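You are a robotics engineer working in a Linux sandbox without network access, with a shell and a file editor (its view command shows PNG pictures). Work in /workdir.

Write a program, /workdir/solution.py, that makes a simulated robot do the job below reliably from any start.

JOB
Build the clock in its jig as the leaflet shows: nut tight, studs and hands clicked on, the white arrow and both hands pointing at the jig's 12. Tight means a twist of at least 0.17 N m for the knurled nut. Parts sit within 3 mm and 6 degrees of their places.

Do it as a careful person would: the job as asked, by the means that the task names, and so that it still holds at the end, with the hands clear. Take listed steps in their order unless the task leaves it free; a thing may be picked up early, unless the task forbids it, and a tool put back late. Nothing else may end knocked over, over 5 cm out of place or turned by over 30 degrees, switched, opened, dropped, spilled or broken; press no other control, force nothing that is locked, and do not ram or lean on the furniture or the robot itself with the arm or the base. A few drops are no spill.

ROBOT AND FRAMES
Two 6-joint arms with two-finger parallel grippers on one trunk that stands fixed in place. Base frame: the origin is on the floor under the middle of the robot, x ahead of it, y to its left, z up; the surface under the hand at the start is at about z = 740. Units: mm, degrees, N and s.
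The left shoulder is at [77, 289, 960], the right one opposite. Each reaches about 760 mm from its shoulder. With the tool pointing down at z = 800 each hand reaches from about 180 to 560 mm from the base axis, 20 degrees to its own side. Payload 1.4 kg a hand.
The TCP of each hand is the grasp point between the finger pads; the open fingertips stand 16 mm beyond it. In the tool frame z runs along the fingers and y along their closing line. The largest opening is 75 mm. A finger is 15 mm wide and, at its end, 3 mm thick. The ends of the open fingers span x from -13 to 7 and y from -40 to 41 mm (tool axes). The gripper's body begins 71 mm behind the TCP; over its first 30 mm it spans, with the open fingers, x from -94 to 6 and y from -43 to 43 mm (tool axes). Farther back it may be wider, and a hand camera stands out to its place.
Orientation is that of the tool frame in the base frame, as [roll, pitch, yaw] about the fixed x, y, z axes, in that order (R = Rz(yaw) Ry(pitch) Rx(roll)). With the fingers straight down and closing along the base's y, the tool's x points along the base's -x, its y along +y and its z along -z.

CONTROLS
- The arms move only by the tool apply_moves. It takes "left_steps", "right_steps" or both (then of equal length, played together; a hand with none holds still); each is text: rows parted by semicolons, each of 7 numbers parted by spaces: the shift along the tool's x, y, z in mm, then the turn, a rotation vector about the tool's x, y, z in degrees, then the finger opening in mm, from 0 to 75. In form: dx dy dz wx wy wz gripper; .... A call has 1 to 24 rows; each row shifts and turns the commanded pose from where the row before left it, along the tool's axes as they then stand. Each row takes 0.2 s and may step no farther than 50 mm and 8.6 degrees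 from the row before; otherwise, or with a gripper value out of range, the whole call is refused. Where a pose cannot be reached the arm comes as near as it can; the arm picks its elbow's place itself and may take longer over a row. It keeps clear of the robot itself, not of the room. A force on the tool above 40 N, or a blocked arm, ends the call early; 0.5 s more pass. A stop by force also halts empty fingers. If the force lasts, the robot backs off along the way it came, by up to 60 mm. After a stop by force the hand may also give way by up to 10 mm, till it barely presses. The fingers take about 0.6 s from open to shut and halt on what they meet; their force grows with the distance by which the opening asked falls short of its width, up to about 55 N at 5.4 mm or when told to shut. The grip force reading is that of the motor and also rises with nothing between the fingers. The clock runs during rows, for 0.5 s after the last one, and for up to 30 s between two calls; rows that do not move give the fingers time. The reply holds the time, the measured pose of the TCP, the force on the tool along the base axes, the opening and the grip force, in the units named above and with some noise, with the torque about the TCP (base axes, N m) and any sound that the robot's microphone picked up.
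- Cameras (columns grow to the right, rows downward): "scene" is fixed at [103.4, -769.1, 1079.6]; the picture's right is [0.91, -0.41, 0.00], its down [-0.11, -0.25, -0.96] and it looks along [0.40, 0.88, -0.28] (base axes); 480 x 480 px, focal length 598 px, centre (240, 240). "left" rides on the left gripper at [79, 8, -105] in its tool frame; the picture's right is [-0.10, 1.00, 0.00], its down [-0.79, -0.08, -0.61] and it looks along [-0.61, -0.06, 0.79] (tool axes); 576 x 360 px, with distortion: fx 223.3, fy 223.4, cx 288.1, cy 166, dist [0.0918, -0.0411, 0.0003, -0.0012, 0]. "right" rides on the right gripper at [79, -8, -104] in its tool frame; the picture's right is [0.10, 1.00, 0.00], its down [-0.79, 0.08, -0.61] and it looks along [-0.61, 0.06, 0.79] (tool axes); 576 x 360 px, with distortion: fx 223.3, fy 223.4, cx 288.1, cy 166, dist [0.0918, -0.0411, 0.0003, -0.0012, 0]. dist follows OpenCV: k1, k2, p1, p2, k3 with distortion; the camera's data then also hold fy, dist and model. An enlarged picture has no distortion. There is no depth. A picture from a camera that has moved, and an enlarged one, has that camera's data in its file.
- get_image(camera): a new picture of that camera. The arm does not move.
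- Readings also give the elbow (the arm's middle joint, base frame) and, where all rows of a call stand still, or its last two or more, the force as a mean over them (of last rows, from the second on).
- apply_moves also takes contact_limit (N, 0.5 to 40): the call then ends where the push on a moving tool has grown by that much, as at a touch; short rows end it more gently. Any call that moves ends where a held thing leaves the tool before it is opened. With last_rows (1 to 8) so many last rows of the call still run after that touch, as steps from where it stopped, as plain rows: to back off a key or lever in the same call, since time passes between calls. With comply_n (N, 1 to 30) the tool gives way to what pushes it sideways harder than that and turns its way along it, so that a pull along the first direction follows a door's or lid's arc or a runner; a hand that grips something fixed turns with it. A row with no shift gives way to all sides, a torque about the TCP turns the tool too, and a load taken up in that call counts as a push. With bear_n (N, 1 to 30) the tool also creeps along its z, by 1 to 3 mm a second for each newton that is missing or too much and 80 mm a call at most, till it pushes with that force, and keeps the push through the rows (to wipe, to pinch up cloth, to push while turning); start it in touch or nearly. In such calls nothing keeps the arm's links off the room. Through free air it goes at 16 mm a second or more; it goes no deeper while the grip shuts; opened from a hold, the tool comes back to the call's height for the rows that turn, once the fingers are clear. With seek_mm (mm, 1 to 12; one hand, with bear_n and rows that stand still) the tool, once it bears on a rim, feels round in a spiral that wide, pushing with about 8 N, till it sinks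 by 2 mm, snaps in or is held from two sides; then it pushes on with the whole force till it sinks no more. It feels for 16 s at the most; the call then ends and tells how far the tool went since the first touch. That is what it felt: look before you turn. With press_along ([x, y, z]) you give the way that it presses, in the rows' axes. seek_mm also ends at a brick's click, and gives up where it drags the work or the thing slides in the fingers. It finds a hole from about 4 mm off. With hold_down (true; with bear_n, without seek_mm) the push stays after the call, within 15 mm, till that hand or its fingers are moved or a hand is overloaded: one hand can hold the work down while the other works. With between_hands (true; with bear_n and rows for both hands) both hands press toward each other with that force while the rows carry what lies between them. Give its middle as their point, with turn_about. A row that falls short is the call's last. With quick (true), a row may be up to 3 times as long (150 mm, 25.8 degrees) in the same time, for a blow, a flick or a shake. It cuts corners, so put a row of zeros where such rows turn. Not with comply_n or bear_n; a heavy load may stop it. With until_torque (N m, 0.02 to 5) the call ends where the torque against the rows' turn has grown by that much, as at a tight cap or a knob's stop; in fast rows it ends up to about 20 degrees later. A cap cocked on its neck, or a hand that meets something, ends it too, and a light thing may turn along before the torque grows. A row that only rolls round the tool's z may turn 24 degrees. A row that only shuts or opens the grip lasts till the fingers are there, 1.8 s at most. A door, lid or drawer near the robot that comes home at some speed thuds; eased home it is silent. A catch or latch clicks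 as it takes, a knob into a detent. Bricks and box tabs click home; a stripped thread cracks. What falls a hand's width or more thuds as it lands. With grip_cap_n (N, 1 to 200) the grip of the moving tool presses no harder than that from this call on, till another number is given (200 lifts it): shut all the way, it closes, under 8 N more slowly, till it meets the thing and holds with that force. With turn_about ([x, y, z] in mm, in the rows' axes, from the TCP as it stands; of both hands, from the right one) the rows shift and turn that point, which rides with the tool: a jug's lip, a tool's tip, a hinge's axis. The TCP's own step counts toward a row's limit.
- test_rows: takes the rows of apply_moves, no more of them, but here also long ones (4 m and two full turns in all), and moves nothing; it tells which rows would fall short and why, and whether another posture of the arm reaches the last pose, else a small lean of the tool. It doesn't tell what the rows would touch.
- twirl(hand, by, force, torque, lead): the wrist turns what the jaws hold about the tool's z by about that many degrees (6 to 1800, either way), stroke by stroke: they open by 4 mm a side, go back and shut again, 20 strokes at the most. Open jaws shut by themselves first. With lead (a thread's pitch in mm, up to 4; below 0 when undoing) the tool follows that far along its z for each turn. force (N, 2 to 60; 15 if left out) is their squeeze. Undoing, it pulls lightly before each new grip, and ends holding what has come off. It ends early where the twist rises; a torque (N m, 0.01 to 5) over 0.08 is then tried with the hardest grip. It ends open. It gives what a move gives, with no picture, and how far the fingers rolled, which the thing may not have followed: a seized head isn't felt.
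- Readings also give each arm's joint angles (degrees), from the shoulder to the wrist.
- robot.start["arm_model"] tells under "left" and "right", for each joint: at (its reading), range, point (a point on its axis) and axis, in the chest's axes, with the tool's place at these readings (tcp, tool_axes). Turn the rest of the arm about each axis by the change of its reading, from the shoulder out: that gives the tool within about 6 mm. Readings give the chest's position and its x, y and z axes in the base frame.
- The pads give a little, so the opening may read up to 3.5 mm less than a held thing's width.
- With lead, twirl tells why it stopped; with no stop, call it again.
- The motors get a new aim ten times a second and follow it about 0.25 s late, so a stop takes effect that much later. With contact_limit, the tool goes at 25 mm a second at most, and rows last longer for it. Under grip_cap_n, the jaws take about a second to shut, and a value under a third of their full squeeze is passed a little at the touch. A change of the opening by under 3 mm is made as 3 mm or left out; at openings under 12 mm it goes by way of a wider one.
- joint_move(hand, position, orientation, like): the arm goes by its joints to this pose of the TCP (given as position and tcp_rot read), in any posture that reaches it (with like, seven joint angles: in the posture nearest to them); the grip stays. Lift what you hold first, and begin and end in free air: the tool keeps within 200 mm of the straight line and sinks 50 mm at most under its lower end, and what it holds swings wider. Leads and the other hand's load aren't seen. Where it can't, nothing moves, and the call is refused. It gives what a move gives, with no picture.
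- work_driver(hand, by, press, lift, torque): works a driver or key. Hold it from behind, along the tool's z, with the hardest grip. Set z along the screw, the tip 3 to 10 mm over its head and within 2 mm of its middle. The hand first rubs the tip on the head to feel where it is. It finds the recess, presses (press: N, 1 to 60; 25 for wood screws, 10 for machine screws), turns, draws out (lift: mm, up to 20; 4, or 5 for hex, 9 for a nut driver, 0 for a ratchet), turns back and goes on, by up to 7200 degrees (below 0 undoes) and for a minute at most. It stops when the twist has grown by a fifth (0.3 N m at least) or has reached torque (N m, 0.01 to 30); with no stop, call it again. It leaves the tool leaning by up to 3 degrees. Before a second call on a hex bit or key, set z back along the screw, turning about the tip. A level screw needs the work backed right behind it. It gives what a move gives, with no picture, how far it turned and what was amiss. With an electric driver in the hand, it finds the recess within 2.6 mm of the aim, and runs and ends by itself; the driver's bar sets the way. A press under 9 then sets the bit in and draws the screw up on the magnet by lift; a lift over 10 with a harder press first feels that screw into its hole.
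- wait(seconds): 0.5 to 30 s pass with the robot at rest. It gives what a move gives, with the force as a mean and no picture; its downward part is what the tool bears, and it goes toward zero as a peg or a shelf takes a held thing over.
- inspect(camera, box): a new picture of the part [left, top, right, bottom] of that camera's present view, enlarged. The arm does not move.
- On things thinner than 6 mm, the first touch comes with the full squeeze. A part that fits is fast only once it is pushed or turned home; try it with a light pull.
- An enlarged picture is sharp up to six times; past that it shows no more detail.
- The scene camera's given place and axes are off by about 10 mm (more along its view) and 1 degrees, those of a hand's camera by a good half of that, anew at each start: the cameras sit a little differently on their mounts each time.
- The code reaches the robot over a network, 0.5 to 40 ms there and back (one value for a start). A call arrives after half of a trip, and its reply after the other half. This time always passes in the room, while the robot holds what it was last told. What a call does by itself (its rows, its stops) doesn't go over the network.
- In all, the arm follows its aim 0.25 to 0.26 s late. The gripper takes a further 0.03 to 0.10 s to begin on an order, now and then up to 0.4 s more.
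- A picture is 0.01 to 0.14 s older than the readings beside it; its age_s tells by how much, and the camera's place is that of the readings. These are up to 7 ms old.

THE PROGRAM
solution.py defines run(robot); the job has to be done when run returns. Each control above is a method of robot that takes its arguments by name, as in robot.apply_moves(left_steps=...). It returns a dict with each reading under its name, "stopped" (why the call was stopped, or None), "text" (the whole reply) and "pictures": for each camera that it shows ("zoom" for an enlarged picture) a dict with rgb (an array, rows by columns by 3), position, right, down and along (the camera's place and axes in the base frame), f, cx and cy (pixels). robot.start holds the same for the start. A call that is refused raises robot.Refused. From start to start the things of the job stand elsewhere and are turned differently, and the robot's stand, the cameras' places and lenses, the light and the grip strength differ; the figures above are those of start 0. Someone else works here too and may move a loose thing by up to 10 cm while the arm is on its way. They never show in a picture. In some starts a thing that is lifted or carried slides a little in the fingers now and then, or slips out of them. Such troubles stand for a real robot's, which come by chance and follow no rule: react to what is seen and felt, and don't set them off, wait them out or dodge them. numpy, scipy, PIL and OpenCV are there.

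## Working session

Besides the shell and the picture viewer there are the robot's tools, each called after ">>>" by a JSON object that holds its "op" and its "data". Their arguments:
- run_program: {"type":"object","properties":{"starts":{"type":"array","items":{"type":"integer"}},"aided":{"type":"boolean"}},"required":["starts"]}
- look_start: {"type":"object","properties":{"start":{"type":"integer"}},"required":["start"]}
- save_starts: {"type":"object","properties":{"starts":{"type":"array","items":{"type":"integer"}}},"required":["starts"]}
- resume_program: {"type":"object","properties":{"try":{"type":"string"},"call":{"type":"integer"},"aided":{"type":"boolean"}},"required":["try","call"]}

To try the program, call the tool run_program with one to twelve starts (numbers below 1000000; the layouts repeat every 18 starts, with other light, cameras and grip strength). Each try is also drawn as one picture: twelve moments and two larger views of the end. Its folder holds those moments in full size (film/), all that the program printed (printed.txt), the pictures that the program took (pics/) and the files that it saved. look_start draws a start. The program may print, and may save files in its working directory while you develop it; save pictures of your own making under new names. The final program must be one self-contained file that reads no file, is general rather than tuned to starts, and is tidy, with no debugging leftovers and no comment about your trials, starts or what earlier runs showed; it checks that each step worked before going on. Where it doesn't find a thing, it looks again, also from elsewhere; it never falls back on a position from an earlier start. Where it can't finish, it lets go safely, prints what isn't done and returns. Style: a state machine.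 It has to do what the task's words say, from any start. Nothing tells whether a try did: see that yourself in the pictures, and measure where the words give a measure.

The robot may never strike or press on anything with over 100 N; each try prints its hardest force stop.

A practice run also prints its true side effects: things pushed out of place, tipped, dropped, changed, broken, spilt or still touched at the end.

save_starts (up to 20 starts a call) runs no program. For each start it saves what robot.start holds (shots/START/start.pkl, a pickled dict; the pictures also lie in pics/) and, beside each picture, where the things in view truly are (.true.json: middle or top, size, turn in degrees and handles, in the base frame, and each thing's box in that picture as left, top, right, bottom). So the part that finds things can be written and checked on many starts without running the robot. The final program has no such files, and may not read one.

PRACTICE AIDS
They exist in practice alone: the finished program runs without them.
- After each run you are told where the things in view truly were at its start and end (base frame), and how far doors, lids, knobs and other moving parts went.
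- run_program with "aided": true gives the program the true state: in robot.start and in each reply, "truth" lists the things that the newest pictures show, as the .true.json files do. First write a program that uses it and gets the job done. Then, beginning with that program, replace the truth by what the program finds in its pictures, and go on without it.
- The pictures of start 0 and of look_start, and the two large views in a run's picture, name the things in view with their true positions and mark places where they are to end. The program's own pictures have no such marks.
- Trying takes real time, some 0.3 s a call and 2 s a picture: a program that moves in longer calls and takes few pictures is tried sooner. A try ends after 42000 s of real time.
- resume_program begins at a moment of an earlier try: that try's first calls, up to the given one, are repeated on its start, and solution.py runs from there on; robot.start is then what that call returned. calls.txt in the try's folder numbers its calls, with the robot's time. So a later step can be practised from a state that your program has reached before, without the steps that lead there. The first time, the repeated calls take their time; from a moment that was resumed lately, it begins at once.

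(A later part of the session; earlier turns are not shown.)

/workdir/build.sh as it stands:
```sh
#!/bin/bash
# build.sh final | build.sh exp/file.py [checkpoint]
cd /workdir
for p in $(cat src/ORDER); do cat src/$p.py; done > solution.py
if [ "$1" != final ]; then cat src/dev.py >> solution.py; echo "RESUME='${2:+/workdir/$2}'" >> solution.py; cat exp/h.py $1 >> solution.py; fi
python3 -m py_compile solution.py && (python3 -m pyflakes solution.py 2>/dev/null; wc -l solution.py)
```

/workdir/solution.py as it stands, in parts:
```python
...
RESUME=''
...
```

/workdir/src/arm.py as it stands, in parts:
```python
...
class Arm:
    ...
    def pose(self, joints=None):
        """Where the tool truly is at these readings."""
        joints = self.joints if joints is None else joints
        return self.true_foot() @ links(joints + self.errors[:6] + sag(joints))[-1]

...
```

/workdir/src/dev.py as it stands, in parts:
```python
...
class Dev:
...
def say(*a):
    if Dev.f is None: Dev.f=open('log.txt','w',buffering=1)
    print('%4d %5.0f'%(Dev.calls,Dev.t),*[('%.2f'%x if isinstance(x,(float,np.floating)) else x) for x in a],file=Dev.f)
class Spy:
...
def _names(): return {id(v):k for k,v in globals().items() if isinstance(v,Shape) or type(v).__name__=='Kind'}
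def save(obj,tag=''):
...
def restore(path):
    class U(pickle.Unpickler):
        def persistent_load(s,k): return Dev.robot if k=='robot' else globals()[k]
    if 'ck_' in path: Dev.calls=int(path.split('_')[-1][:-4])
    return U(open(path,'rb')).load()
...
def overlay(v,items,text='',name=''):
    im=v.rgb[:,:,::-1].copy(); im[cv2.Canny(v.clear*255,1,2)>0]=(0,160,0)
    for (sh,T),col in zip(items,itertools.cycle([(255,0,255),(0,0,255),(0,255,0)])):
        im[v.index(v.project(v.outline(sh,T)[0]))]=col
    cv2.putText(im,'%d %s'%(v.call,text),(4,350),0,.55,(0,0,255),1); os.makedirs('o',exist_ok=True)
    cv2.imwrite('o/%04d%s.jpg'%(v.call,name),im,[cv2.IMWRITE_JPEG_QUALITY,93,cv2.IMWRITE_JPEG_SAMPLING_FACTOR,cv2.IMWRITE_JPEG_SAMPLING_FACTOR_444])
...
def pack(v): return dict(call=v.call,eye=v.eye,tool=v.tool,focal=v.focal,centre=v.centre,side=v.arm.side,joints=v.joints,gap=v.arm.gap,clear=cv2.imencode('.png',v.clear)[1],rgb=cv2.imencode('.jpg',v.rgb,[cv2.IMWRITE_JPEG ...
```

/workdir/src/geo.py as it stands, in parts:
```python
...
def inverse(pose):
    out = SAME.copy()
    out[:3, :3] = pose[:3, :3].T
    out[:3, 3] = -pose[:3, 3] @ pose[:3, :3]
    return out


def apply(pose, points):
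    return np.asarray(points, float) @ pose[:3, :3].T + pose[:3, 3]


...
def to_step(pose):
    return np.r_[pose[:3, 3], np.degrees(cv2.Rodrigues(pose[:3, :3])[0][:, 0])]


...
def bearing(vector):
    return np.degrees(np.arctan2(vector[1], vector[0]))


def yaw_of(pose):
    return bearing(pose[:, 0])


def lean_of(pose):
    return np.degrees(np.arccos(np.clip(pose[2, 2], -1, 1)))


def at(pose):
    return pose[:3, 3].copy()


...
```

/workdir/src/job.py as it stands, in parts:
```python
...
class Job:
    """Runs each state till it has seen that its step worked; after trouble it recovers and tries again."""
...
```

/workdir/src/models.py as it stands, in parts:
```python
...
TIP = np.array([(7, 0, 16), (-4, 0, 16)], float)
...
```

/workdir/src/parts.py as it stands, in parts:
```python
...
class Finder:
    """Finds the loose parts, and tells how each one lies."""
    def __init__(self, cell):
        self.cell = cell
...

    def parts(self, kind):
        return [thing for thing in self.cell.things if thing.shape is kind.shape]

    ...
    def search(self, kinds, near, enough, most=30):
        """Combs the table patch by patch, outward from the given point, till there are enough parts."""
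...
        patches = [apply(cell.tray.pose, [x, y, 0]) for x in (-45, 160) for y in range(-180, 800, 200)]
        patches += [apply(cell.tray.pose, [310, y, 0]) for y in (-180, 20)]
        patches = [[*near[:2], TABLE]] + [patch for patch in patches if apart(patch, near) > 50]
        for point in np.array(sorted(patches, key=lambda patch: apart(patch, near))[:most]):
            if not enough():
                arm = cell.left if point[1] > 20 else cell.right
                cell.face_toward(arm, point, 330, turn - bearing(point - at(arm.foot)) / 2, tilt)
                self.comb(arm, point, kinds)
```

```bash
cd /workdir && cat src/job.py src/dev.py; cat exp/h.py; cat src/ORDER; ls runs | tail -5; df -h /workdir | tail -1
```

```text
# ---------------------------------------------------------------- the state machine

class State(enum.Enum):
    """The steps in the leaflet's order; each value says what is undone as long as the step is."""
    SURVEY = 'the table is not surveyed'
    PARTS = 'the parts are not found'
    MOVEMENT = 'the movement is not in its nest'
    GASKET = 'the gasket is not on the shaft'
    FACE = 'the face is not on the shaft'
    ARROW = "the arrow does not point at the jig's 12"
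    WASHER = 'the washer is not on the shaft'
    NUT = 'the nut is not on the thread'
    TIGHTEN = 'the nut is not tight'
    QUARTER_STUDS = 'not all quarter studs are clicked on'
    HOUR_STUDS = 'not all hour studs are clicked on'
    HOUR_HAND = 'the hour hand is not clicked on'
    MINUTE_HAND = 'the minute hand is not clicked on'
    CHECK = 'the finished clock has not passed its check'
    DONE = None


class Job:
    """Runs each state till it has seen that its step worked; after trouble it recovers and tries again."""

    TRIES = 5

    def __init__(self, robot):
        self.robot, self.cell = robot, Cell(robot)
        self.fitter = Fitter(self.cell)
        self.state, self.seated = State.SURVEY, {}

    def run(self):
        order, failures = list(State), collections.Counter()
        while self.state is not State.DONE and failures[self.state] < self.TRIES:
            try:
                if failures[self.state]:
                    self.recover()
                getattr(self, self.state.name.lower())()
                self.state = order[order.index(self.state) + 1]
            except (Trouble, self.robot.Refused) as trouble:
                print(f'{self.state.name}: {trouble}.')
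                failures[self.state] += 1
        self.withdraw()
        undone = [state.value for state in order[order.index(self.state):-1]]
        print(f"Not done: {'; '.join(undone)}." if undone else 'The clock is built.')

    def withdraw(self):
        """Lets go of whatever the hands hold and takes them clear of the work."""
        for arm in sorted(self.cell.arms, key=lambda arm: arm.pose()[2, 3]):
            try:
                arm.anchor()
                arm.load = None
                arm.set_opening(arm.gap + 12)
                arm.glide(raised(arm.pose(), HOVER))
                self.cell.park(arm)
            except (Trouble, self.robot.Refused) as trouble:
                print(f'While withdrawing: {trouble}.')

    def recover(self):
        """Clears the hands and finds the jig and the tray anew."""
        cell = self.cell
        self.withdraw()
        if self.state is not State.SURVEY:
            for arm, thing in ((cell.right, cell.tray), (cell.left, cell.jig)):
                thing.move(level(discover(cell, arm, thing.name, at(thing.pose), thing)[1].pose, TABLE))
            view_face(cell, cell.left)

    def mount(self, kind, base, height):
        if kind not in self.seated:
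            place = rz(yaw_of(self.cell.jig.pose) - yaw_of(base.pose)) @ shift(z=height)
            self.seated[kind], _ = self.fitter.install(kind, base, [place])

    def mount_studs(self, kind, hours):
        while empty := [hour for hour in hours if hour not in self.seated]:
            part, index = self.fitter.install(kind, self.cell.face, [FACE_HOLES[hour] for hour in empty])
            self.seated[empty[index]] = part

    def face_in_jig(self):
        """The step from the face's place in the jig to where it is seen."""
        cell = self.cell
        face = view_face(cell, cell.left)
        jig = cell.refit(cell.left, cell.jig, 20, range(-12, 13, 3))
        cell.face.move(level(face, cell.face.pose[2, 3]))
        return to_step(inverse(raised(jig, POST_TOP)) @ face)

    def survey(self):
        survey(self.cell)

    def parts(self):
        finder = self.fitter.finder
        finder.search(KINDS, apply(self.cell.tray.pose, [160, -180, 0]),
                      lambda: all(len(finder.parts(kind)) >= kind.count for kind in KINDS), 8)

    def movement(self):
        self.mount(MOVEMENTS, self.cell.jig, PLATE_TOP)

    def gasket(self):
        self.mount(GASKETS, self.seated[MOVEMENTS], CASE_TOP)

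    def face(self):
        cell = self.cell
        if apart(at(view_face(cell, cell.left)), at(cell.jig.pose)) > 6:
            FaceCarrier(cell, self.seated[MOVEMENTS]).transfer()
        step = self.face_in_jig()
        if np.linalg.norm(step[:3]) > 3.5 or lean_of(from_step(step)) > 2:
            raise Trouble('the face does not lie on the posts')
        cell.face.pose = level(cell.face.pose, TABLE + POST_TOP)
        cell.jig.mounted.append(cell.face)

    def arrow(self):
        for _ in range(14):
            off = yaw_of(from_step(self.face_in_jig()))
            if abs(off) < 1.2:
                return
            nudge_face(self.cell, np.clip(-off, -60, 60))
        raise Trouble('the face does not turn to the 12')

    def washer(self):
        self.mount(WASHERS, self.cell.face, FACE_TOP)

    def nut(self):
        self.mount(NUTS, self.cell.face, FACE_TOP + 8)

    def tighten(self):
        nut = self.seated[NUTS]
        arm = tighten_nut(self.cell, nut, self.seated[WASHERS])
        if not self.fitter.is_seated(arm, nut, Rest(nut.pose, self.cell.face)):
            raise Trouble('the nut does not bear on the washer')
        self.face_in_jig()

    def quarter_studs(self):
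        self.mount_studs(QUARTER_STUDS, range(0, 12, 3))

    def hour_studs(self):
        self.mount_studs(HOUR_STUDS, [hour for hour in range(12) if hour % 3])

    def hour_hand(self):
        self.mount(HOUR_HANDS, self.cell.face, 19)

    def minute_hand(self):
        self.mount(MINUTE_HANDS, self.cell.face, 28)

    def check(self):
        cell = self.cell
        if abs(self.face_in_jig()[5]) > 5:
            raise Trouble(State.ARROW.value)
        for part in cell.face.mounted:
            step = self.fitter.misfit(cell.left, part, Rest(part.pose, cell.face))
            print(part.name, step)


def run(robot):
    Job(robot).run()


# ================================================================ DEV HARNESS (not part of the final program)
import os, pickle, sys, time, traceback
cv2.setNumThreads(1)
try:
    import ctypes, glob as _g
    for _l in _g.glob(os.path.dirname(np.__file__)+'/../numpy.libs/libscipy_openblas*'): ctypes.CDLL(_l).scipy_openblas_set_num_threads64_(1)
except Exception as e: print(e)
np.set_printoptions(precision=2, suppress=True, linewidth=200)
class Dev:
    calls=0; t=0; pics=0; f=None; robot=None; t0=time.time(); overlays=True
def say(*a):
    if Dev.f is None: Dev.f=open('log.txt','w',buffering=1)
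    print('%4d %5.0f'%(Dev.calls,Dev.t),*[('%.2f'%x if isinstance(x,(float,np.floating)) else x) for x in a],file=Dev.f)
class Spy:
    def __init__(s,robot): s.r=robot; s.start=robot.start; s.Refused=robot.Refused; Dev.robot=s
    def __getattr__(s,name):
        def call(**k):
            Dev.calls+=1; r=getattr(s.r,name)(**k); Dev.t=r.get('t',Dev.t); Dev.last=r
            if name not in('inspect','get_image'):
                extra=[l for l in r['text'].split('\n') if l.strip() and not l.startswith(('left_','right_','t:','chest')) and 'joints allow a turn' not in l]
                if extra: say('   >>',name,' | '.join(extra)[:400])
            return r
        return call
def _names(): return {id(v):k for k,v in globals().items() if isinstance(v,Shape) or type(v).__name__=='Kind'}
def save(obj,tag=''):
    N=_names(); 
    class P(pickle.Pickler):
        def persistent_id(s,o):
            if o is Dev.robot: return 'robot'
            if isinstance(o,type) and globals().get(o.__name__) is o and o.__module__==Spy.__module__: return o.__name__
            return N.get(id(o))
    with open('ck_%d.pkl'%Dev.calls,'wb') as f: P(f).dump(obj)
    say('== checkpoint',tag,'real %.0f cpu %.0f'%(time.time()-Dev.t0,time.process_time()))
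def restore(path):
    class U(pickle.Unpickler):
        def persistent_load(s,k): return Dev.robot if k=='robot' else globals()[k]
    if 'ck_' in path: Dev.calls=int(path.split('_')[-1][:-4])
    return U(open(path,'rb')).load()
_vinit=View.__init__
def _vi(s,arm,picture): _vinit(s,arm,picture); s.rgb=picture['rgb']; s.call=Dev.calls
View.__init__=_vi
def overlay(v,items,text='',name=''):
    im=v.rgb[:,:,::-1].copy(); im[cv2.Canny(v.clear*255,1,2)>0]=(0,160,0)
    for (sh,T),col in zip(items,itertools.cycle([(255,0,255),(0,0,255),(0,255,0)])):
        im[v.index(v.project(v.outline(sh,T)[0]))]=col
    cv2.putText(im,'%d %s'%(v.call,text),(4,350),0,.55,(0,0,255),1); os.makedirs('o',exist_ok=True)
    cv2.imwrite('o/%04d%s.jpg'%(v.call,name),im,[cv2.IMWRITE_JPEG_QUALITY,93,cv2.IMWRITE_JPEG_SAMPLING_FACTOR,cv2.IMWRITE_JPEG_SAMPLING_FACTOR_444])
_fit,_best=fit,best_of; _of={}
def fit(view,shape,*a,**k):
    m=_fit(view,shape,*a,**k); views=[view]
    if len(_of)>300: _of.pop(next(iter(_of)))
    _of[id(m.pose)]=(views,shape,m); return m
def best_of(ms):
    m=_best(list(ms))
    if id(m.pose) in _of:
        views,shape,_=_of[id(m.pose)]; n=_names().get(id(shape),'?'); who=sys._getframe(1).f_code.co_name
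        if who=='locate': who=sys._getframe(2).f_code.co_name
        say('   see',who,n,'%.2f/%.2f'%(m.score,m.seen),at(m.pose).round(1),'yaw %.1f lean %.1f'%(yaw_of(m.pose),lean_of(m.pose)))
        with open('views.pkl','ab') as f: pickle.dump((who,n,m.pose,m.score,[pack(v) for v in views]),f)
        if Dev.overlays: overlay(views[-1],[(shape,m.pose)],'%s %s %.2f'%(who,n,m.score),n)
    _of.clear(); return m

def pack(v): return dict(call=v.call,eye=v.eye,tool=v.tool,focal=v.focal,centre=v.centre,side=v.arm.side,joints=v.joints,gap=v.arm.gap,clear=cv2.imencode('.png',v.clear)[1],rgb=cv2.imencode('.jpg',v.rgb,[cv2.IMWRITE_JPEG_QUALITY,97,cv2.IMWRITE_JPEG_SAMPLING_FACTOR,cv2.IMWRITE_JPEG_SAMPLING_FACTOR_444])[1])

def pinch(point, heading, tilt):
    tip = np.interp(tilt, [-33, 0, 50], [-4, 1.5, 7])
    pose = shift(*point) @ pointing(heading, tilt) @ shift(-tip, 0, -16)
    return raised(pose, point[2] - apply(pose, [(7, 0, 16), (-4, 0, 16)])[:, 2].min())
def st(arm,tag,goal=None):
    e=to_step(inverse(goal)@arm.pose()) if goal is not None else np.zeros(6)
    say(tag,'err',at(arm.pose())-at(goal) if goal is not None else at(arm.pose()),'rot',e[3:],'F',arm.force,'gap %.1f'%arm.gap,'lag',arm.aim-arm.joints)
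def reach(arm,pose,tol=(1,1.2),n=5,tag='reach'):
    for i in range(n):
        arm.settle(pose); st(arm,tag,pose); e=at(arm.pose())-at(pose); arm.learn(pose)
        if np.hypot(*e[:2])<tol[0] and abs(e[2])<tol[1]: break
def locate(arm,shape,guess,radius,spread,yaws=(0,)):
    view=arm.look(apply(guess,shape.middle),2.2*shape.radius+2*radius)
    gs=scan(view,[(shape,guess@rz(y)) for y in yaws],radius,max(.5,radius/16))+[(shape,guess)]
    return best_of(fit([view],*g,spread,(10,7,5,3,2,2)) for g in gs)
def in_hand(arm,shape,held,spread=(2,.3,2,.5,5,.5)):
    tool=arm.pose(); guess=tool@held
    view=arm.look(apply(guess,shape.middle),2.2*shape.radius+10); tool=view.tool; guess=tool@held
    gs=scan(view,[(shape,guess)],5,.5,axes=view.eye)+[(shape,guess)]
    m=best_of(fit([view],*g,spread,(10,7,5,3,2,2),axes=tool) for g in gs)
    new=inverse(tool)@m.pose; say('in hand',at(new),'change',at(new)-at(held),to_step(new@inverse(held))[3:]); return new
def rough(cell,p,jig):
    return np.array(p,float)+np.r_[apply(cell.places['jig'],[10,0,0])[:2]-jig,0]
def choose(cell,arm,poses,low,gap,free_yaw=False,tilts=(15,10,20,5,25,0,30,35,40,45,-10,-20,-28)):
    for t in tilts:
        c=[]
        for h in range(0,360,10):
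            G=pinch(np.array([0,0,low]),h,t)
            if all(cell.free(arm,p@G,gap,0) for p in poses): c.append((min(room(arm.solve(p@G)) for p in poses)-.1*sum(abs(arm.solve(p@G)[5]) for p in poses),min(room(arm.solve(p@G)) for p in poses),h))
        c=[x for x in c if x[1]>12]
        if c: h=max(c)[2]; say('grasp',h,t,max(c)); return pinch(np.array([0,0,low]),h,t)
def pick(cell,arm,shape,guess,G,width,force=30,yaws=(0,),sp=(5,5,1,.5,.5,.01),radius=12,tolz=1.5):
    arm.opening=min(75,width+20)
    cell.go(arm,raised(guess@G,CARRY+20-(guess@G)[2,3])); reach(arm,raised(guess@G,35),n=1)
    p=locate(arm,shape,guess,radius,sp,yaws).pose
    reach(arm,p@G,(2,tolz)); p=locate(arm,shape,p,2,sp).pose
    arm.set_opening(0,grip_cap_n=force); st(arm,'shut',p@G); held=inverse(arm.pose())@p; held[1,3]=0
    reach(arm,raised(p@G,25),n=1); held=in_hand(arm,shape,held); return held
def let_go(arm,w):
    arm.settle(arm.pose(),swings=2); arm.set_opening(w); st(arm,'open'); arm.settle(raised(arm.pose(),60),swings=1)
def put(cell,arm,shape,held,goal,entry,target=None,force=3,deep=None):
    arm.settle(raised(arm.pose(),CARRY+40-arm.pose()[2,3]),swings=1)
    cell.go(arm,raised(goal@inverse(held),entry+40),CARRY+20)
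    reach(arm,raised(goal@inverse(held),entry+8),n=1); held=in_hand(arm,shape,held)
    if target: goal=target(goal,held)
    T=goal@inverse(held)
    def sunk(): return arm.pose()[2,3]-T[2,3]<(deep or entry-3)
    for i in range(6):
        reach(arm,raised(T,entry+4),(1,3),n=2 if i==0 else 1)
        arm.settle(raised(T,entry-1),(0,0,-force)); st(arm,'land',T)
        if sunk(): break
        in_hand(arm,shape,held)
        arm.stir(raised(T,entry-1),force,force); st(arm,'stir',T)
        if sunk(): break
    arm.settle(T,(0,0,-force)); st(arm,'down',T)
    held=in_hand(arm,shape,held); return held,goal
def rim(h,p,side,d): return rz(h)@shift(-116+d,0,3)@ry(90+p)@rz(90*side)
def line(arm,pose,step=8):
    a=arm.aim; b=arm.solve(pose)+arm.bias; n=2+int(np.linalg.norm(at(arm.as_read(a))-at(arm.as_read(b)))/step)
    arm.send(list(np.linspace(a,b,n)[1:])+[b,b])
def flat_pick(cell,arm,shape,guess,G,width,force=30,sp=(5,5,1,.5,.5,.01),radius=12,down=2):
    arm.opening=min(75,width+16)
    cell.go(arm,raised(guess@G,CARRY+20-(guess@G)[2,3])); reach(arm,raised(guess@G,25),n=1)
    p=locate(arm,shape,guess,radius,sp).pose
    reach(arm,raised(p@G,3),n=1); arm.settle(p@G,(0,0,-down),5); st(arm,'touch',p@G); p=locate(arm,shape,p,2,sp).pose
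    arm.set_opening(0,grip_cap_n=force); st(arm,'shut',p@G); held=inverse(arm.pose())@p; held[1,3]=0
    assert abs(arm.gap-width+1.5)<3.5
    reach(arm,raised(p@G,25),n=1); held=in_hand(arm,shape,held); return held

def tr(name,look=None):
    if look is not None: look.look()
    return [(t['centre'],t['yaw'],t.get('tilt'),{k:v for k,v in t.items() if k not in('name','centre','yaw','tilt','size','box','foot_top_z')}) for t in Dev.last.get('truth',[]) if name in t['name']]
geo solid models vision arm calib cell parts plan grip face job
039_start6
039_start7
039_start8
039_start9
040_start11
/dev/vda        252G  3.0G   79G   4% /
```

```bash
cd /workdir && mv exp/h.py old/h_040.py && : > exp/h.py && cat > exp/p1.py <<'EOF'

# ---- dev driver: logs and checkpoints
def _wrap(owner,name,before=None,after=None):
    f=getattr(owner,name) if owner else globals()[name]
    def g(*a,**k):
        if before: before(*a,**k)
        r=f(*a,**k)
        if after: after(r,*a,**k)
        return r
    if owner: setattr(owner,name,g)
    else: globals()[name]=g
def P(p): return '%s y%.0f l%.1f'%(at(p).round(1),yaw_of(p),lean_of(p))
def G(g):
    t=np.degrees(np.arcsin(np.clip(-g.pose[2,0],-1,1)))
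    return '%s@%s h%.0f t%.0f %s'%(g.arm.side[0],at(g.rest.pose).round(),bearing(-g.pose[:,0]),t,g.rest.base.name if g.rest.base else '')
_print=print
def print(*a): say('PRINT',*a); _print(*a)
def st(arm,tag,goal=None):
    say('  ',tag,arm.side[0],(apply(arm.pose(),TIP[0])-apply(goal,TIP[0])).round(1) if goal is not None else at(arm.pose()).round(1),'F',arm.force,'gap %.1f'%arm.gap)
_wrap(Planner,'route',after=lambda r,s,part,goals: say('ROUTE',part.name,P(part.pose),' > '.join(G(g) for g in r)))
_wrap(Arm,'reach',after=lambda r,s,pose,*a,**k: st(s,'reach',pose))
_wrap(Arm,'stir',after=lambda r,s,pose,*a,**k: st(s,'stir',pose))
_wrap(Arm,'set_opening',after=lambda r,s,*a,**k: st(s,'opening %.0f'%s.opening))
_wrap(Arm,'settle',after=lambda r,s,pose,force=(0,0,0),*a,**k: sys._getframe(2).f_code.co_name in('insert','press','pick','lay','thread','nudge_face') and st(s,'settle %s %s'%(sys._getframe(2).f_code.co_name,np.round(force,1)),pose))
_wrap(Grip,'watch',after=lambda r,s: say('   held vs plan',(at(s.held)-at(s.planned)).round(1),to_step(s.held@inverse(s.planned))[3:].round(1)))
_wrap(Fitter,'misfit',after=lambda r,s,arm,part,seat: say('MISFIT',part.name,r))
_wrap(Fitter,'install',before=lambda s,kind,*a: save(Dev.job,'install '+kind.name))
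_cred=Finder.credible
def _c(view,kind,m,seen):
    r=_cred(view,kind,m,seen)
    if r or seen<.5:
        say('   recognise',kind.name,bool(r),'%.2f/%.2f/%.2f'%(m.score,m.weakest,m.seen),P(m.pose)); overlay(view,[(kind.shape,m.pose)],'rec %s %.2f %s'%(kind.name,m.score,bool(r)),'rec')
        with open('views.pkl','ab') as f: pickle.dump(('recognise',_names()[id(kind.shape)],m.pose,m.score,[pack(view)]),f)
    return r
Finder.credible=staticmethod(_c)
for _s in list(State)[:-1]:
    def _b(job,_s=_s):
        save(job,'STATE '+_s.name)
        if _s.name==STOP: raise KeyboardInterrupt
    _wrap(Job,_s.name.lower(),before=_b)
STOP=open('/workdir/exp/STOP').read().strip()
def run(robot):
    spy=Spy(robot)
    if RESUME:
        Dev.job=restore(RESUME)
    else: Dev.job=Job(spy)
    try: Dev.job.run()
    except KeyboardInterrupt: say('stopped for development')
    except Exception: say(traceback.format_exc()); _print(traceback.format_exc()[-600:])
    say('END real %.0f cpu %.0f'%(time.time()-Dev.t0,time.process_time()))
EOF
python3 - <<'EOF'
import re
p='/workdir/src/parts.py'; s=open(p).read()
s=s.replace("self.sides = itertools.cycle([(0, -10), (50, 5), (-50, 5)])","self.sides = collections.deque([(0, -10), (50, 5), (-50, 5)])")
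s=s.replace("""        cell, (turn, tilt) = self.cell, next(self.sides)
""","""        cell, (turn, tilt) = self.cell, self.sides[0]
        self.sides.rotate()
""")
open(p,'w').write(s)
EOF
echo FACE > exp/STOP; ./build.sh exp/p1.py
```

```text
1999 solution.py
```

>>> {"op": "run_program", "data": {"starts": [0,1,2,3]}}

```text
start 0: the program crashed; ended at 0 s after 0 calls; force stops 0; side effects: none; picture: runs/041_start0/film.png
truly, at the start (base frame, mm): clock jig middle [518.0, 140.0, 764.0], turned -90.0 degrees; clock movement middle [444.0, -337.0, 772.0], turned 74.0 degrees; rubber gasket middle [413.0, -263.0, 759.0], turned -90.0 degrees; poured clock face middle [497.0, 480.0, 782.0], turned -72.0 degrees; brass washer middle [348.0, -262.0, 758.0], turned -90.0 degrees; knurled nut middle [593.0, -168.0, 754.0], turned 44.0 degrees; quarter stud middle [289.0, -68.0, 748.0], turned 93.0 degrees; hour stud middle [377.0, -119.0, 759.0], turned -90.0 degrees; hour stud middle [420.0, -163.0, 759.0], turned -90.0 degrees; quarter stud middle [273.0, -215.0, 748.0], turned -90.0 degrees; hour stud middle [405.0, 12.0, 746.0], turned -23.0 degrees; hour stud middle [281.0, -110.0, 746.0], turned -115.0 degrees; quarter stud middle [376.0, -163.0, 759.0], turned -90.0 degrees; hour stud middle [457.0, -185.0, 755.0], turned -107.0 degrees; hour stud middle [398.0, -35.0, 748.0], turned 133.0 degrees; quarter stud middle [453.0, -126.0, 757.0], turned -123.0 degrees
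truly, at the end (base frame, mm): clock jig middle [518.0, 140.0, 764.0], turned -90.0 degrees; clock movement middle [444.0, -337.0, 772.0], turned 74.0 degrees; rubber gasket middle [413.0, -263.0, 759.0], turned -90.0 degrees; poured clock face middle [497.0, 480.0, 782.0], turned -72.0 degrees; brass washer middle [348.0, -262.0, 758.0], turned -90.0 degrees; knurled nut middle [593.0, -168.0, 754.0], turned 44.0 degrees; quarter stud middle [289.0, -68.0, 748.0], turned 93.0 degrees; hour stud middle [377.0, -119.0, 759.0], turned -90.0 degrees; hour stud middle [420.0, -163.0, 759.0], turned -90.0 degrees; quarter stud middle [273.0, -215.0, 748.0], turned -90.0 degrees; hour stud middle [405.0, 12.0, 746.0], turned -23.0 degrees; hour stud middle [281.0, -110.0, 746.0], turned -115.0 degrees; quarter stud middle [376.0, -163.0, 759.0], turned -90.0 degrees; hour stud middle [457.0, -185.0, 755.0], turned -107.0 degrees; hour stud middle [398.0, -35.0, 748.0], turned 133.0 degrees; quarter stud middle [453.0, -126.0, 757.0], turned -123.0 degrees
Traceback (most recent call last):
  File "solution.py", line 1996, in run
    try: Dev.job.run()
         ~~~~~~~~~~~^^
  File "solution.py", line 1768, in run
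    getattr(self, self.state.name.lower())()
    ~~~~~~~~~~~~~~~~~~~~~~~~~~~~~~~~~~~~~~^^
  File "solution.py", line 1955, in g
    if before: before(*a,**k)
               ~~~~~~^^^^^^^^
  File "solution.py", line 1987, in _b
    save(job,'STATE '+_s.name)
    ~~~~^^^^^^^^^^^^^^^^^^^^^^
  File "solution.py", line 1918, in save
    say('== checkpoint',tag,'real %.0f cpu %.0f'%(time.time()-Dev.t0,time.process_time()))
    ~~~^^^^^^^^^^^^^^^^^^^^^^^^^^^^^^^^^^^^^^^^^^^^^^^^^^^^^^^^^^^^^^^^^^^^^^^^^^^^^^^^^^^
  File "solution.py", line 1898, in say
    print('%4d %5.0f'%(Dev.calls,Dev.t),*[('%.2f'%x if isinstance(x,(float,np.floating)) else x) for x in a],file=Dev.f)
    ~~~~~^^^^^^^^^^^^^^^^^^^^^^^^^^^^^^^^^^^^^^^^^^^^^^^^^^^^^^^^^^^^^^^^^^^^^^^^^^^^^^^^^^^^^^^^^^^^^^^^^^^^^^^^^^^^^^^
TypeError: print() got an unexpected keyword argument 'file'

During handling of the above exception, another exception occurred:

Traceback (most recent call last):
  File "solution.py", line 1998, in run
    except Exception: say(traceback.format_exc()); _print(traceback.format_exc()[-600:])
                      ~~~^^^^^^^^^^^^^^^^^^^^^^^^
  File "solution.py", line 1898, in say
    print('%4d %5.0f'%(Dev.calls,Dev.t),*[('%.2f'%x if isinstance(x,(float,np.floating)) else x) for x in a],file=Dev.f)
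    ~~~~~^^^^^^^^^^^^^^^^^^^^^^^^^^^^^^^^^^^^^^^^^^^^^^^^^^^^^^^^^^^^^^^^^^^^^^^^^^^^^^^^^^^^^^^^^^^^^^^^^^^^^^^^^^^^^^^
TypeError: print() got an unexpected keyword argument 'file'

start 1: the program crashed; ended at 0 s after 0 calls; force stops 0; side effects: none; picture: runs/041_start1/film.png
truly, at the start (base frame, mm): clock jig middle [468.0, 240.0, 764.0], turned -90.0 degrees; clock movement middle [483.0, -4.0, 777.0], turned 82.0 degrees; rubber gasket middle [339.0, -152.0, 759.0], turned -93.0 degrees; poured clock face middle [382.0, 568.0, 782.0], turned -63.0 degrees; brass washer middle [274.0, -149.0, 758.0], turned -93.0 degrees; knurled nut middle [494.0, -60.0, 754.0], turned -93.0 degrees; quarter stud middle [225.0, 30.0, 748.0], turned -152.0 degrees; hour stud middle [308.0, -7.0, 759.0], turned -93.0 degrees; hour stud middle [377.0, -73.0, 755.0], turned -114.0 degrees; quarter stud middle [260.0, -92.0, 759.0], turned -93.0 degrees; hour stud middle [406.0, 101.0, 746.0], turned 48.0 degrees; hour stud middle [264.0, -5.0, 759.0], turned -93.0 degrees; quarter stud middle [306.0, -51.0, 759.0], turned -93.0 degrees; hour stud middle [348.0, -97.0, 759.0], turned -93.0 degrees; hour stud middle [265.0, 215.0, 746.0], turned -177.0 degrees; quarter stud middle [386.0, -25.0, 757.0], turned -42.0 degrees
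truly, at the end (base frame, mm): clock jig middle [468.0, 240.0, 764.0], turned -90.0 degrees; clock movement middle [483.0, -4.0, 777.0], turned 82.0 degrees; rubber gasket middle [339.0, -152.0, 759.0], turned -93.0 degrees; poured clock face middle [382.0, 568.0, 782.0], turned -63.0 degrees; brass washer middle [274.0, -149.0, 758.0], turned -93.0 degrees; knurled nut middle [494.0, -60.0, 754.0], turned -93.0 degrees; quarter stud middle [225.0, 30.0, 748.0], turned -152.0 degrees; hour stud middle [308.0, -7.0, 759.0], turned -93.0 degrees; hour stud middle [377.0, -73.0, 755.0], turned -114.0 degrees; quarter stud middle [260.0, -92.0, 759.0], turned -93.0 degrees; hour stud middle [406.0, 101.0, 746.0], turned 48.0 degrees; hour stud middle [264.0, -5.0, 759.0], turned -93.0 degrees; quarter stud middle [306.0, -51.0, 759.0], turned -93.0 degrees; hour stud middle [348.0, -97.0, 759.0], turned -93.0 degrees; hour stud middle [265.0, 215.0, 746.0], turned -177.0 degrees; quarter stud middle [386.0, -25.0, 757.0], turned -42.0 degrees
Traceback (most recent call last):
  File "solution.py", line 1996, in run
    try: Dev.job.run()
         ~~~~~~~~~~~^^
  File "solution.py", line 1768, in run
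    getattr(self, self.state.name.lower())()
    ~~~~~~~~~~~~~~~~~~~~~~~~~~~~~~~~~~~~~~^^
  File "solution.py", line 1955, in g
    if before: before(*a,**k)
               ~~~~~~^^^^^^^^
  File "solution.py", line 1987, in _b
    save(job,'STATE '+_s.name)
    ~~~~^^^^^^^^^^^^^^^^^^^^^^
  File "solution.py", line 1918, in save
    say('== checkpoint',tag,'real %.0f cpu %.0f'%(time.time()-Dev.t0,time.process_time()))
    ~~~^^^^^^^^^^^^^^^^^^^^^^^^^^^^^^^^^^^^^^^^^^^^^^^^^^^^^^^^^^^^^^^^^^^^^^^^^^^^^^^^^^^
  File "solution.py", line 1898, in say
    print('%4d %5.0f'%(Dev.calls,Dev.t),*[('%.2f'%x if isinstance(x,(float,np.floating)) else x) for x in a],file=Dev.f)
    ~~~~~^^^^^^^^^^^^^^^^^^^^^^^^^^^^^^^^^^^^^^^^^^^^^^^^^^^^^^^^^^^^^^^^^^^^^^^^^^^^^^^^^^^^^^^^^^^^^^^^^^^^^^^^^^^^^^^
TypeError: print() got an unexpected keyword argument 'file'

During handling of the above exception, another exception occurred:

Traceback (most recent call last):
  File "solution.py", line 1998, in run
    except Exception: say(traceback.format_exc()); _print(traceback.format_exc()[-600:])
                      ~~~^^^^^^^^^^^^^^^^^^^^^^^^
  File "solution.py", line 1898, in say
    print('%4d %5.0f'%(Dev.calls,Dev.t),*[('%.2f'%x if isinstance(x,(float,np.floating)) else x) for x in a],file=Dev.f)
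    ~~~~~^^^^^^^^^^^^^^^^^^^^^^^^^^^^^^^^^^^^^^^^^^^^^^^^^^^^^^^^^^^^^^^^^^^^^^^^^^^^^^^^^^^^^^^^^^^^^^^^^^^^^^^^^^^^^^^
TypeError: print() got an unexpected keyword argument 'file'

start 2: the program crashed; ended at 0 s after 0 calls; force stops 0; side effects: none; picture: runs/041_start2/film.png
truly, at the start (base frame, mm): clock jig middle [618.0, 190.0, 764.0], turned -90.0 degrees; clock movement middle [643.0, -68.0, 777.0], turned 95.0 degrees; rubber gasket middle [501.0, -222.0, 759.0], turned -89.0 degrees; poured clock face middle [565.0, 448.0, 782.0], turned -63.0 degrees; brass washer middle [436.0, -224.0, 758.0], turned -89.0 degrees; knurled nut middle [618.0, -127.0, 754.0], turned -92.0 degrees; quarter stud middle [384.0, 54.0, 748.0], turned 173.0 degrees; hour stud middle [460.0, -79.0, 759.0], turned -89.0 degrees; hour stud middle [541.0, -120.0, 755.0], turned -26.0 degrees; quarter stud middle [376.0, -180.0, 748.0], turned 94.0 degrees; hour stud middle [577.0, 53.0, 746.0], turned 90.0 degrees; hour stud middle [378.0, -85.0, 746.0], turned 168.0 degrees; quarter stud middle [461.0, -123.0, 759.0], turned -89.0 degrees; hour stud middle [506.0, -166.0, 759.0], turned -89.0 degrees; hour stud middle [532.0, 40.0, 746.0], turned 98.0 degrees; quarter stud middle [504.0, -78.0, 759.0], turned -89.0 degrees
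truly, at the end (base frame, mm): clock jig middle [618.0, 190.0, 764.0], turned -90.0 degrees; clock movement middle [643.0, -68.0, 777.0], turned 95.0 degrees; rubber gasket middle [501.0, -222.0, 759.0], turned -89.0 degrees; poured clock face middle [565.0, 448.0, 782.0], turned -63.0 degrees; brass washer middle [436.0, -224.0, 758.0], turned -89.0 degrees; knurled nut middle [618.0, -127.0, 754.0], turned -92.0 degrees; quarter stud middle [384.0, 54.0, 748.0], turned 173.0 degrees; hour stud middle [460.0, -79.0, 759.0], turned -89.0 degrees; hour stud middle [541.0, -120.0, 755.0], turned -26.0 degrees; quarter stud middle [376.0, -180.0, 748.0], turned 94.0 degrees; hour stud middle [577.0, 53.0, 746.0], turned 90.0 degrees; hour stud middle [378.0, -85.0, 746.0], turned 168.0 degrees; quarter stud middle [461.0, -123.0, 759.0], turned -89.0 degrees; hour stud middle [506.0, -166.0, 759.0], turned -89.0 degrees; hour stud middle [532.0, 40.0, 746.0], turned 98.0 degrees; quarter stud middle [504.0, -78.0, 759.0], turned -89.0 degrees
Traceback (most recent call last):
  File "solution.py", line 1996, in run
    try: Dev.job.run()
         ~~~~~~~~~~~^^
  File "solution.py", line 1768, in run
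    getattr(self, self.state.name.lower())()
    ~~~~~~~~~~~~~~~~~~~~~~~~~~~~~~~~~~~~~~^^
  File "solution.py", line 1955, in g
    if before: before(*a,**k)
               ~~~~~~^^^^^^^^
  File "solution.py", line 1987, in _b
    save(job,'STATE '+_s.name)
    ~~~~^^^^^^^^^^^^^^^^^^^^^^
  File "solution.py", line 1918, in save
    say('== checkpoint',tag,'real %.0f cpu %.0f'%(time.time()-Dev.t0,time.process_time()))
    ~~~^^^^^^^^^^^^^^^^^^^^^^^^^^^^^^^^^^^^^^^^^^^^^^^^^^^^^^^^^^^^^^^^^^^^^^^^^^^^^^^^^^^
  File "solution.py", line 1898, in say
    print('%4d %5.0f'%(Dev.calls,Dev.t),*[('%.2f'%x if isinstance(x,(float,np.floating)) else x) for x in a],file=Dev.f)
    ~~~~~^^^^^^^^^^^^^^^^^^^^^^^^^^^^^^^^^^^^^^^^^^^^^^^^^^^^^^^^^^^^^^^^^^^^^^^^^^^^^^^^^^^^^^^^^^^^^^^^^^^^^^^^^^^^^^^
TypeError: print() got an unexpected keyword argument 'file'

During handling of the above exception, another exception occurred:

Traceback (most recent call last):
  File "solution.py", line 1998, in run
    except Exception: say(traceback.format_exc()); _print(traceback.format_exc()[-600:])
                      ~~~^^^^^^^^^^^^^^^^^^^^^^^^
  File "solution.py", line 1898, in say
    print('%4d %5.0f'%(Dev.calls,Dev.t),*[('%.2f'%x if isinstance(x,(float,np.floating)) else x) for x in a],file=Dev.f)
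    ~~~~~^^^^^^^^^^^^^^^^^^^^^^^^^^^^^^^^^^^^^^^^^^^^^^^^^^^^^^^^^^^^^^^^^^^^^^^^^^^^^^^^^^^^^^^^^^^^^^^^^^^^^^^^^^^^^^^
TypeError: print() got an unexpected keyword argument 'file'

start 3: the program crashed; ended at 0 s after 0 calls; force stops 0; side effects: none; picture: runs/041_start3/film.png
truly, at the start (base frame, mm): clock jig middle [502.0, 119.0, 764.0], turned 83.0 degrees; clock movement middle [532.0, -76.0, 775.0], turned -104.0 degrees; rubber gasket middle [403.0, -310.0, 759.0], turned -90.0 degrees; poured clock face middle [452.0, 440.0, 782.0], turned -78.0 degrees; brass washer middle [338.0, -310.0, 758.0], turned -90.0 degrees; knurled nut middle [558.0, -238.0, 754.0], turned 44.0 degrees; quarter stud middle [267.0, -135.0, 748.0], turned 123.0 degrees; hour stud middle [365.0, -166.0, 759.0], turned -90.0 degrees; hour stud middle [462.0, -220.0, 755.0], turned 136.0 degrees; quarter stud middle [263.0, -262.0, 748.0], turned 178.0 degrees; hour stud middle [399.0, -19.0, 746.0], turned -95.0 degrees; hour stud middle [321.0, -166.0, 759.0], turned -90.0 degrees; quarter stud middle [365.0, -210.0, 759.0], turned -90.0 degrees; hour stud middle [438.0, -264.0, 755.0], turned 23.0 degrees; hour stud middle [330.0, 42.0, 746.0], turned -173.0 degrees; quarter stud middle [435.0, -161.0, 757.0], turned -175.0 degrees
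truly, at the end (base frame, mm): clock jig middle [502.0, 119.0, 764.0], turned 83.0 degrees; clock movement middle [532.0, -76.0, 775.0], turned -104.0 degrees; rubber gasket middle [403.0, -310.0, 759.0], turned -90.0 degrees; poured clock face middle [452.0, 440.0, 782.0], turned -78.0 degrees; brass washer middle [338.0, -310.0, 758.0], turned -90.0 degrees; knurled nut middle [558.0, -238.0, 754.0], turned 44.0 degrees; quarter stud middle [267.0, -135.0, 748.0], turned 123.0 degrees; hour stud middle [365.0, -166.0, 759.0], turned -90.0 degrees; hour stud middle [462.0, -220.0, 755.0], turned 136.0 degrees; quarter stud middle [263.0, -262.0, 748.0], turned 178.0 degrees; hour stud middle [399.0, -19.0, 746.0], turned -95.0 degrees; hour stud middle [321.0, -166.0, 759.0], turned -90.0 degrees; quarter stud middle [365.0, -210.0, 759.0], turned -90.0 degrees; hour stud middle [438.0, -264.0, 755.0], turned 23.0 degrees; hour stud middle [330.0, 42.0, 746.0], turned -173.0 degrees; quarter stud middle [435.0, -161.0, 757.0], turned -175.0 degrees
Traceback (most recent call last):
  File "solution.py", line 1996, in run
    try: Dev.job.run()
         ~~~~~~~~~~~^^
  File "solution.py", line 1768, in run
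    getattr(self, self.state.name.lower())()
    ~~~~~~~~~~~~~~~~~~~~~~~~~~~~~~~~~~~~~~^^
  File "solution.py", line 1955, in g
    if before: before(*a,**k)
               ~~~~~~^^^^^^^^
  File "solution.py", line 1987, in _b
    save(job,'STATE '+_s.name)
    ~~~~^^^^^^^^^^^^^^^^^^^^^^
  File "solution.py", line 1918, in save
    say('== checkpoint',tag,'real %.0f cpu %.0f'%(time.time()-Dev.t0,time.process_time()))
    ~~~^^^^^^^^^^^^^^^^^^^^^^^^^^^^^^^^^^^^^^^^^^^^^^^^^^^^^^^^^^^^^^^^^^^^^^^^^^^^^^^^^^^
  File "solution.py", line 1898, in say
    print('%4d %5.0f'%(Dev.calls,Dev.t),*[('%.2f'%x if isinstance(x,(float,np.floating)) else x) for x in a],file=Dev.f)
    ~~~~~^^^^^^^^^^^^^^^^^^^^^^^^^^^^^^^^^^^^^^^^^^^^^^^^^^^^^^^^^^^^^^^^^^^^^^^^^^^^^^^^^^^^^^^^^^^^^^^^^^^^^^^^^^^^^^^
TypeError: print() got an unexpected keyword argument 'file'

During handling of the above exception, another exception occurred:

Traceback (most recent call last):
  File "solution.py", line 1998, in run
    except Exception: say(traceback.format_exc()); _print(traceback.format_exc()[-600:])
                      ~~~^^^^^^^^^^^^^^^^^^^^^^^^
  File "solution.py", line 1898, in say
    print('%4d %5.0f'%(Dev.calls,Dev.t),*[('%.2f'%x if isinstance(x,(float,np.floating)) else x) for x in a],file=Dev.f)
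    ~~~~~^^^^^^^^^^^^^^^^^^^^^^^^^^^^^^^^^^^^^^^^^^^^^^^^^^^^^^^^^^^^^^^^^^^^^^^^^^^^^^^^^^^^^^^^^^^^^^^^^^^^^^^^^^^^^^^
TypeError: print() got an unexpected keyword argument 'file'
```

```bash
cd /workdir && python3 - <<'EOF'
p='/workdir/exp/p1.py'; s=open(p).read()
s=s.replace("def print(*a): say('PRINT',*a); _print(*a)","def print(*a,**k):\n    if k: _print(*a,**k)\n    else: say('PRINT',*a)")
s=s.replace("_print(traceback.format_exc()[-600:])","_print(traceback.format_exc()[-200:])")
open(p,'w').write(s)
EOF
./build.sh exp/p1.py
```

```text
2001 solution.py
```

>>> {"op": "run_program", "data": {"starts": [0]}}

```text
start 0: the program ran to its end; ended at 491 s after 376 calls; force stops 0; side effects: none; picture: runs/042_start0/film.png
truly, at the start (base frame, mm): clock jig middle [518.0, 140.0, 764.0], turned -90.0 degrees; clock movement middle [444.0, -337.0, 772.0], turned 74.0 degrees; rubber gasket middle [413.0, -263.0, 759.0], turned -90.0 degrees; poured clock face middle [497.0, 480.0, 782.0], turned -72.0 degrees; brass washer middle [348.0, -262.0, 758.0], turned -90.0 degrees; knurled nut middle [593.0, -168.0, 754.0], turned 44.0 degrees; quarter stud middle [289.0, -68.0, 748.0], turned 93.0 degrees; hour stud middle [377.0, -119.0, 759.0], turned -90.0 degrees; hour stud middle [420.0, -163.0, 759.0], turned -90.0 degrees; quarter stud middle [273.0, -215.0, 748.0], turned -90.0 degrees; hour stud middle [405.0, 12.0, 746.0], turned -23.0 degrees; hour stud middle [281.0, -110.0, 746.0], turned -115.0 degrees; quarter stud middle [376.0, -163.0, 759.0], turned -90.0 degrees; hour stud middle [457.0, -185.0, 755.0], turned -107.0 degrees; hour stud middle [398.0, -35.0, 748.0], turned 133.0 degrees; quarter stud middle [453.0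, -126.0, 757.0], turned -123.0 degrees
truly, at the end (base frame, mm): clock jig middle [518.0, 140.0, 764.0], turned -90.0 degrees; clock movement middle [444.0, -337.0, 772.0], turned 74.0 degrees; rubber gasket middle [413.0, -263.0, 759.0], turned -90.0 degrees; poured clock face middle [497.0, 480.0, 782.0], turned -72.0 degrees; brass washer middle [348.0, -262.0, 758.0], turned -90.0 degrees; knurled nut middle [593.0, -168.0, 754.0], turned 44.0 degrees; quarter stud middle [289.0, -68.0, 748.0], turned 93.0 degrees; hour stud middle [377.0, -119.0, 759.0], turned -90.0 degrees; hour stud middle [420.0, -163.0, 759.0], turned -90.0 degrees; quarter stud middle [273.0, -215.0, 748.0], turned -90.0 degrees; hour stud middle [405.0, 12.0, 746.0], turned -23.0 degrees; hour stud middle [281.0, -110.0, 746.0], turned -115.0 degrees; quarter stud middle [376.0, -163.0, 759.0], turned -90.0 degrees; hour stud middle [457.0, -185.0, 755.0], turned -107.0 degrees; hour stud middle [398.0, -35.0, 748.0], turned 133.0 degrees; quarter stud middle [453.0, -126.0, 757.0], turned -123.0 degrees
```

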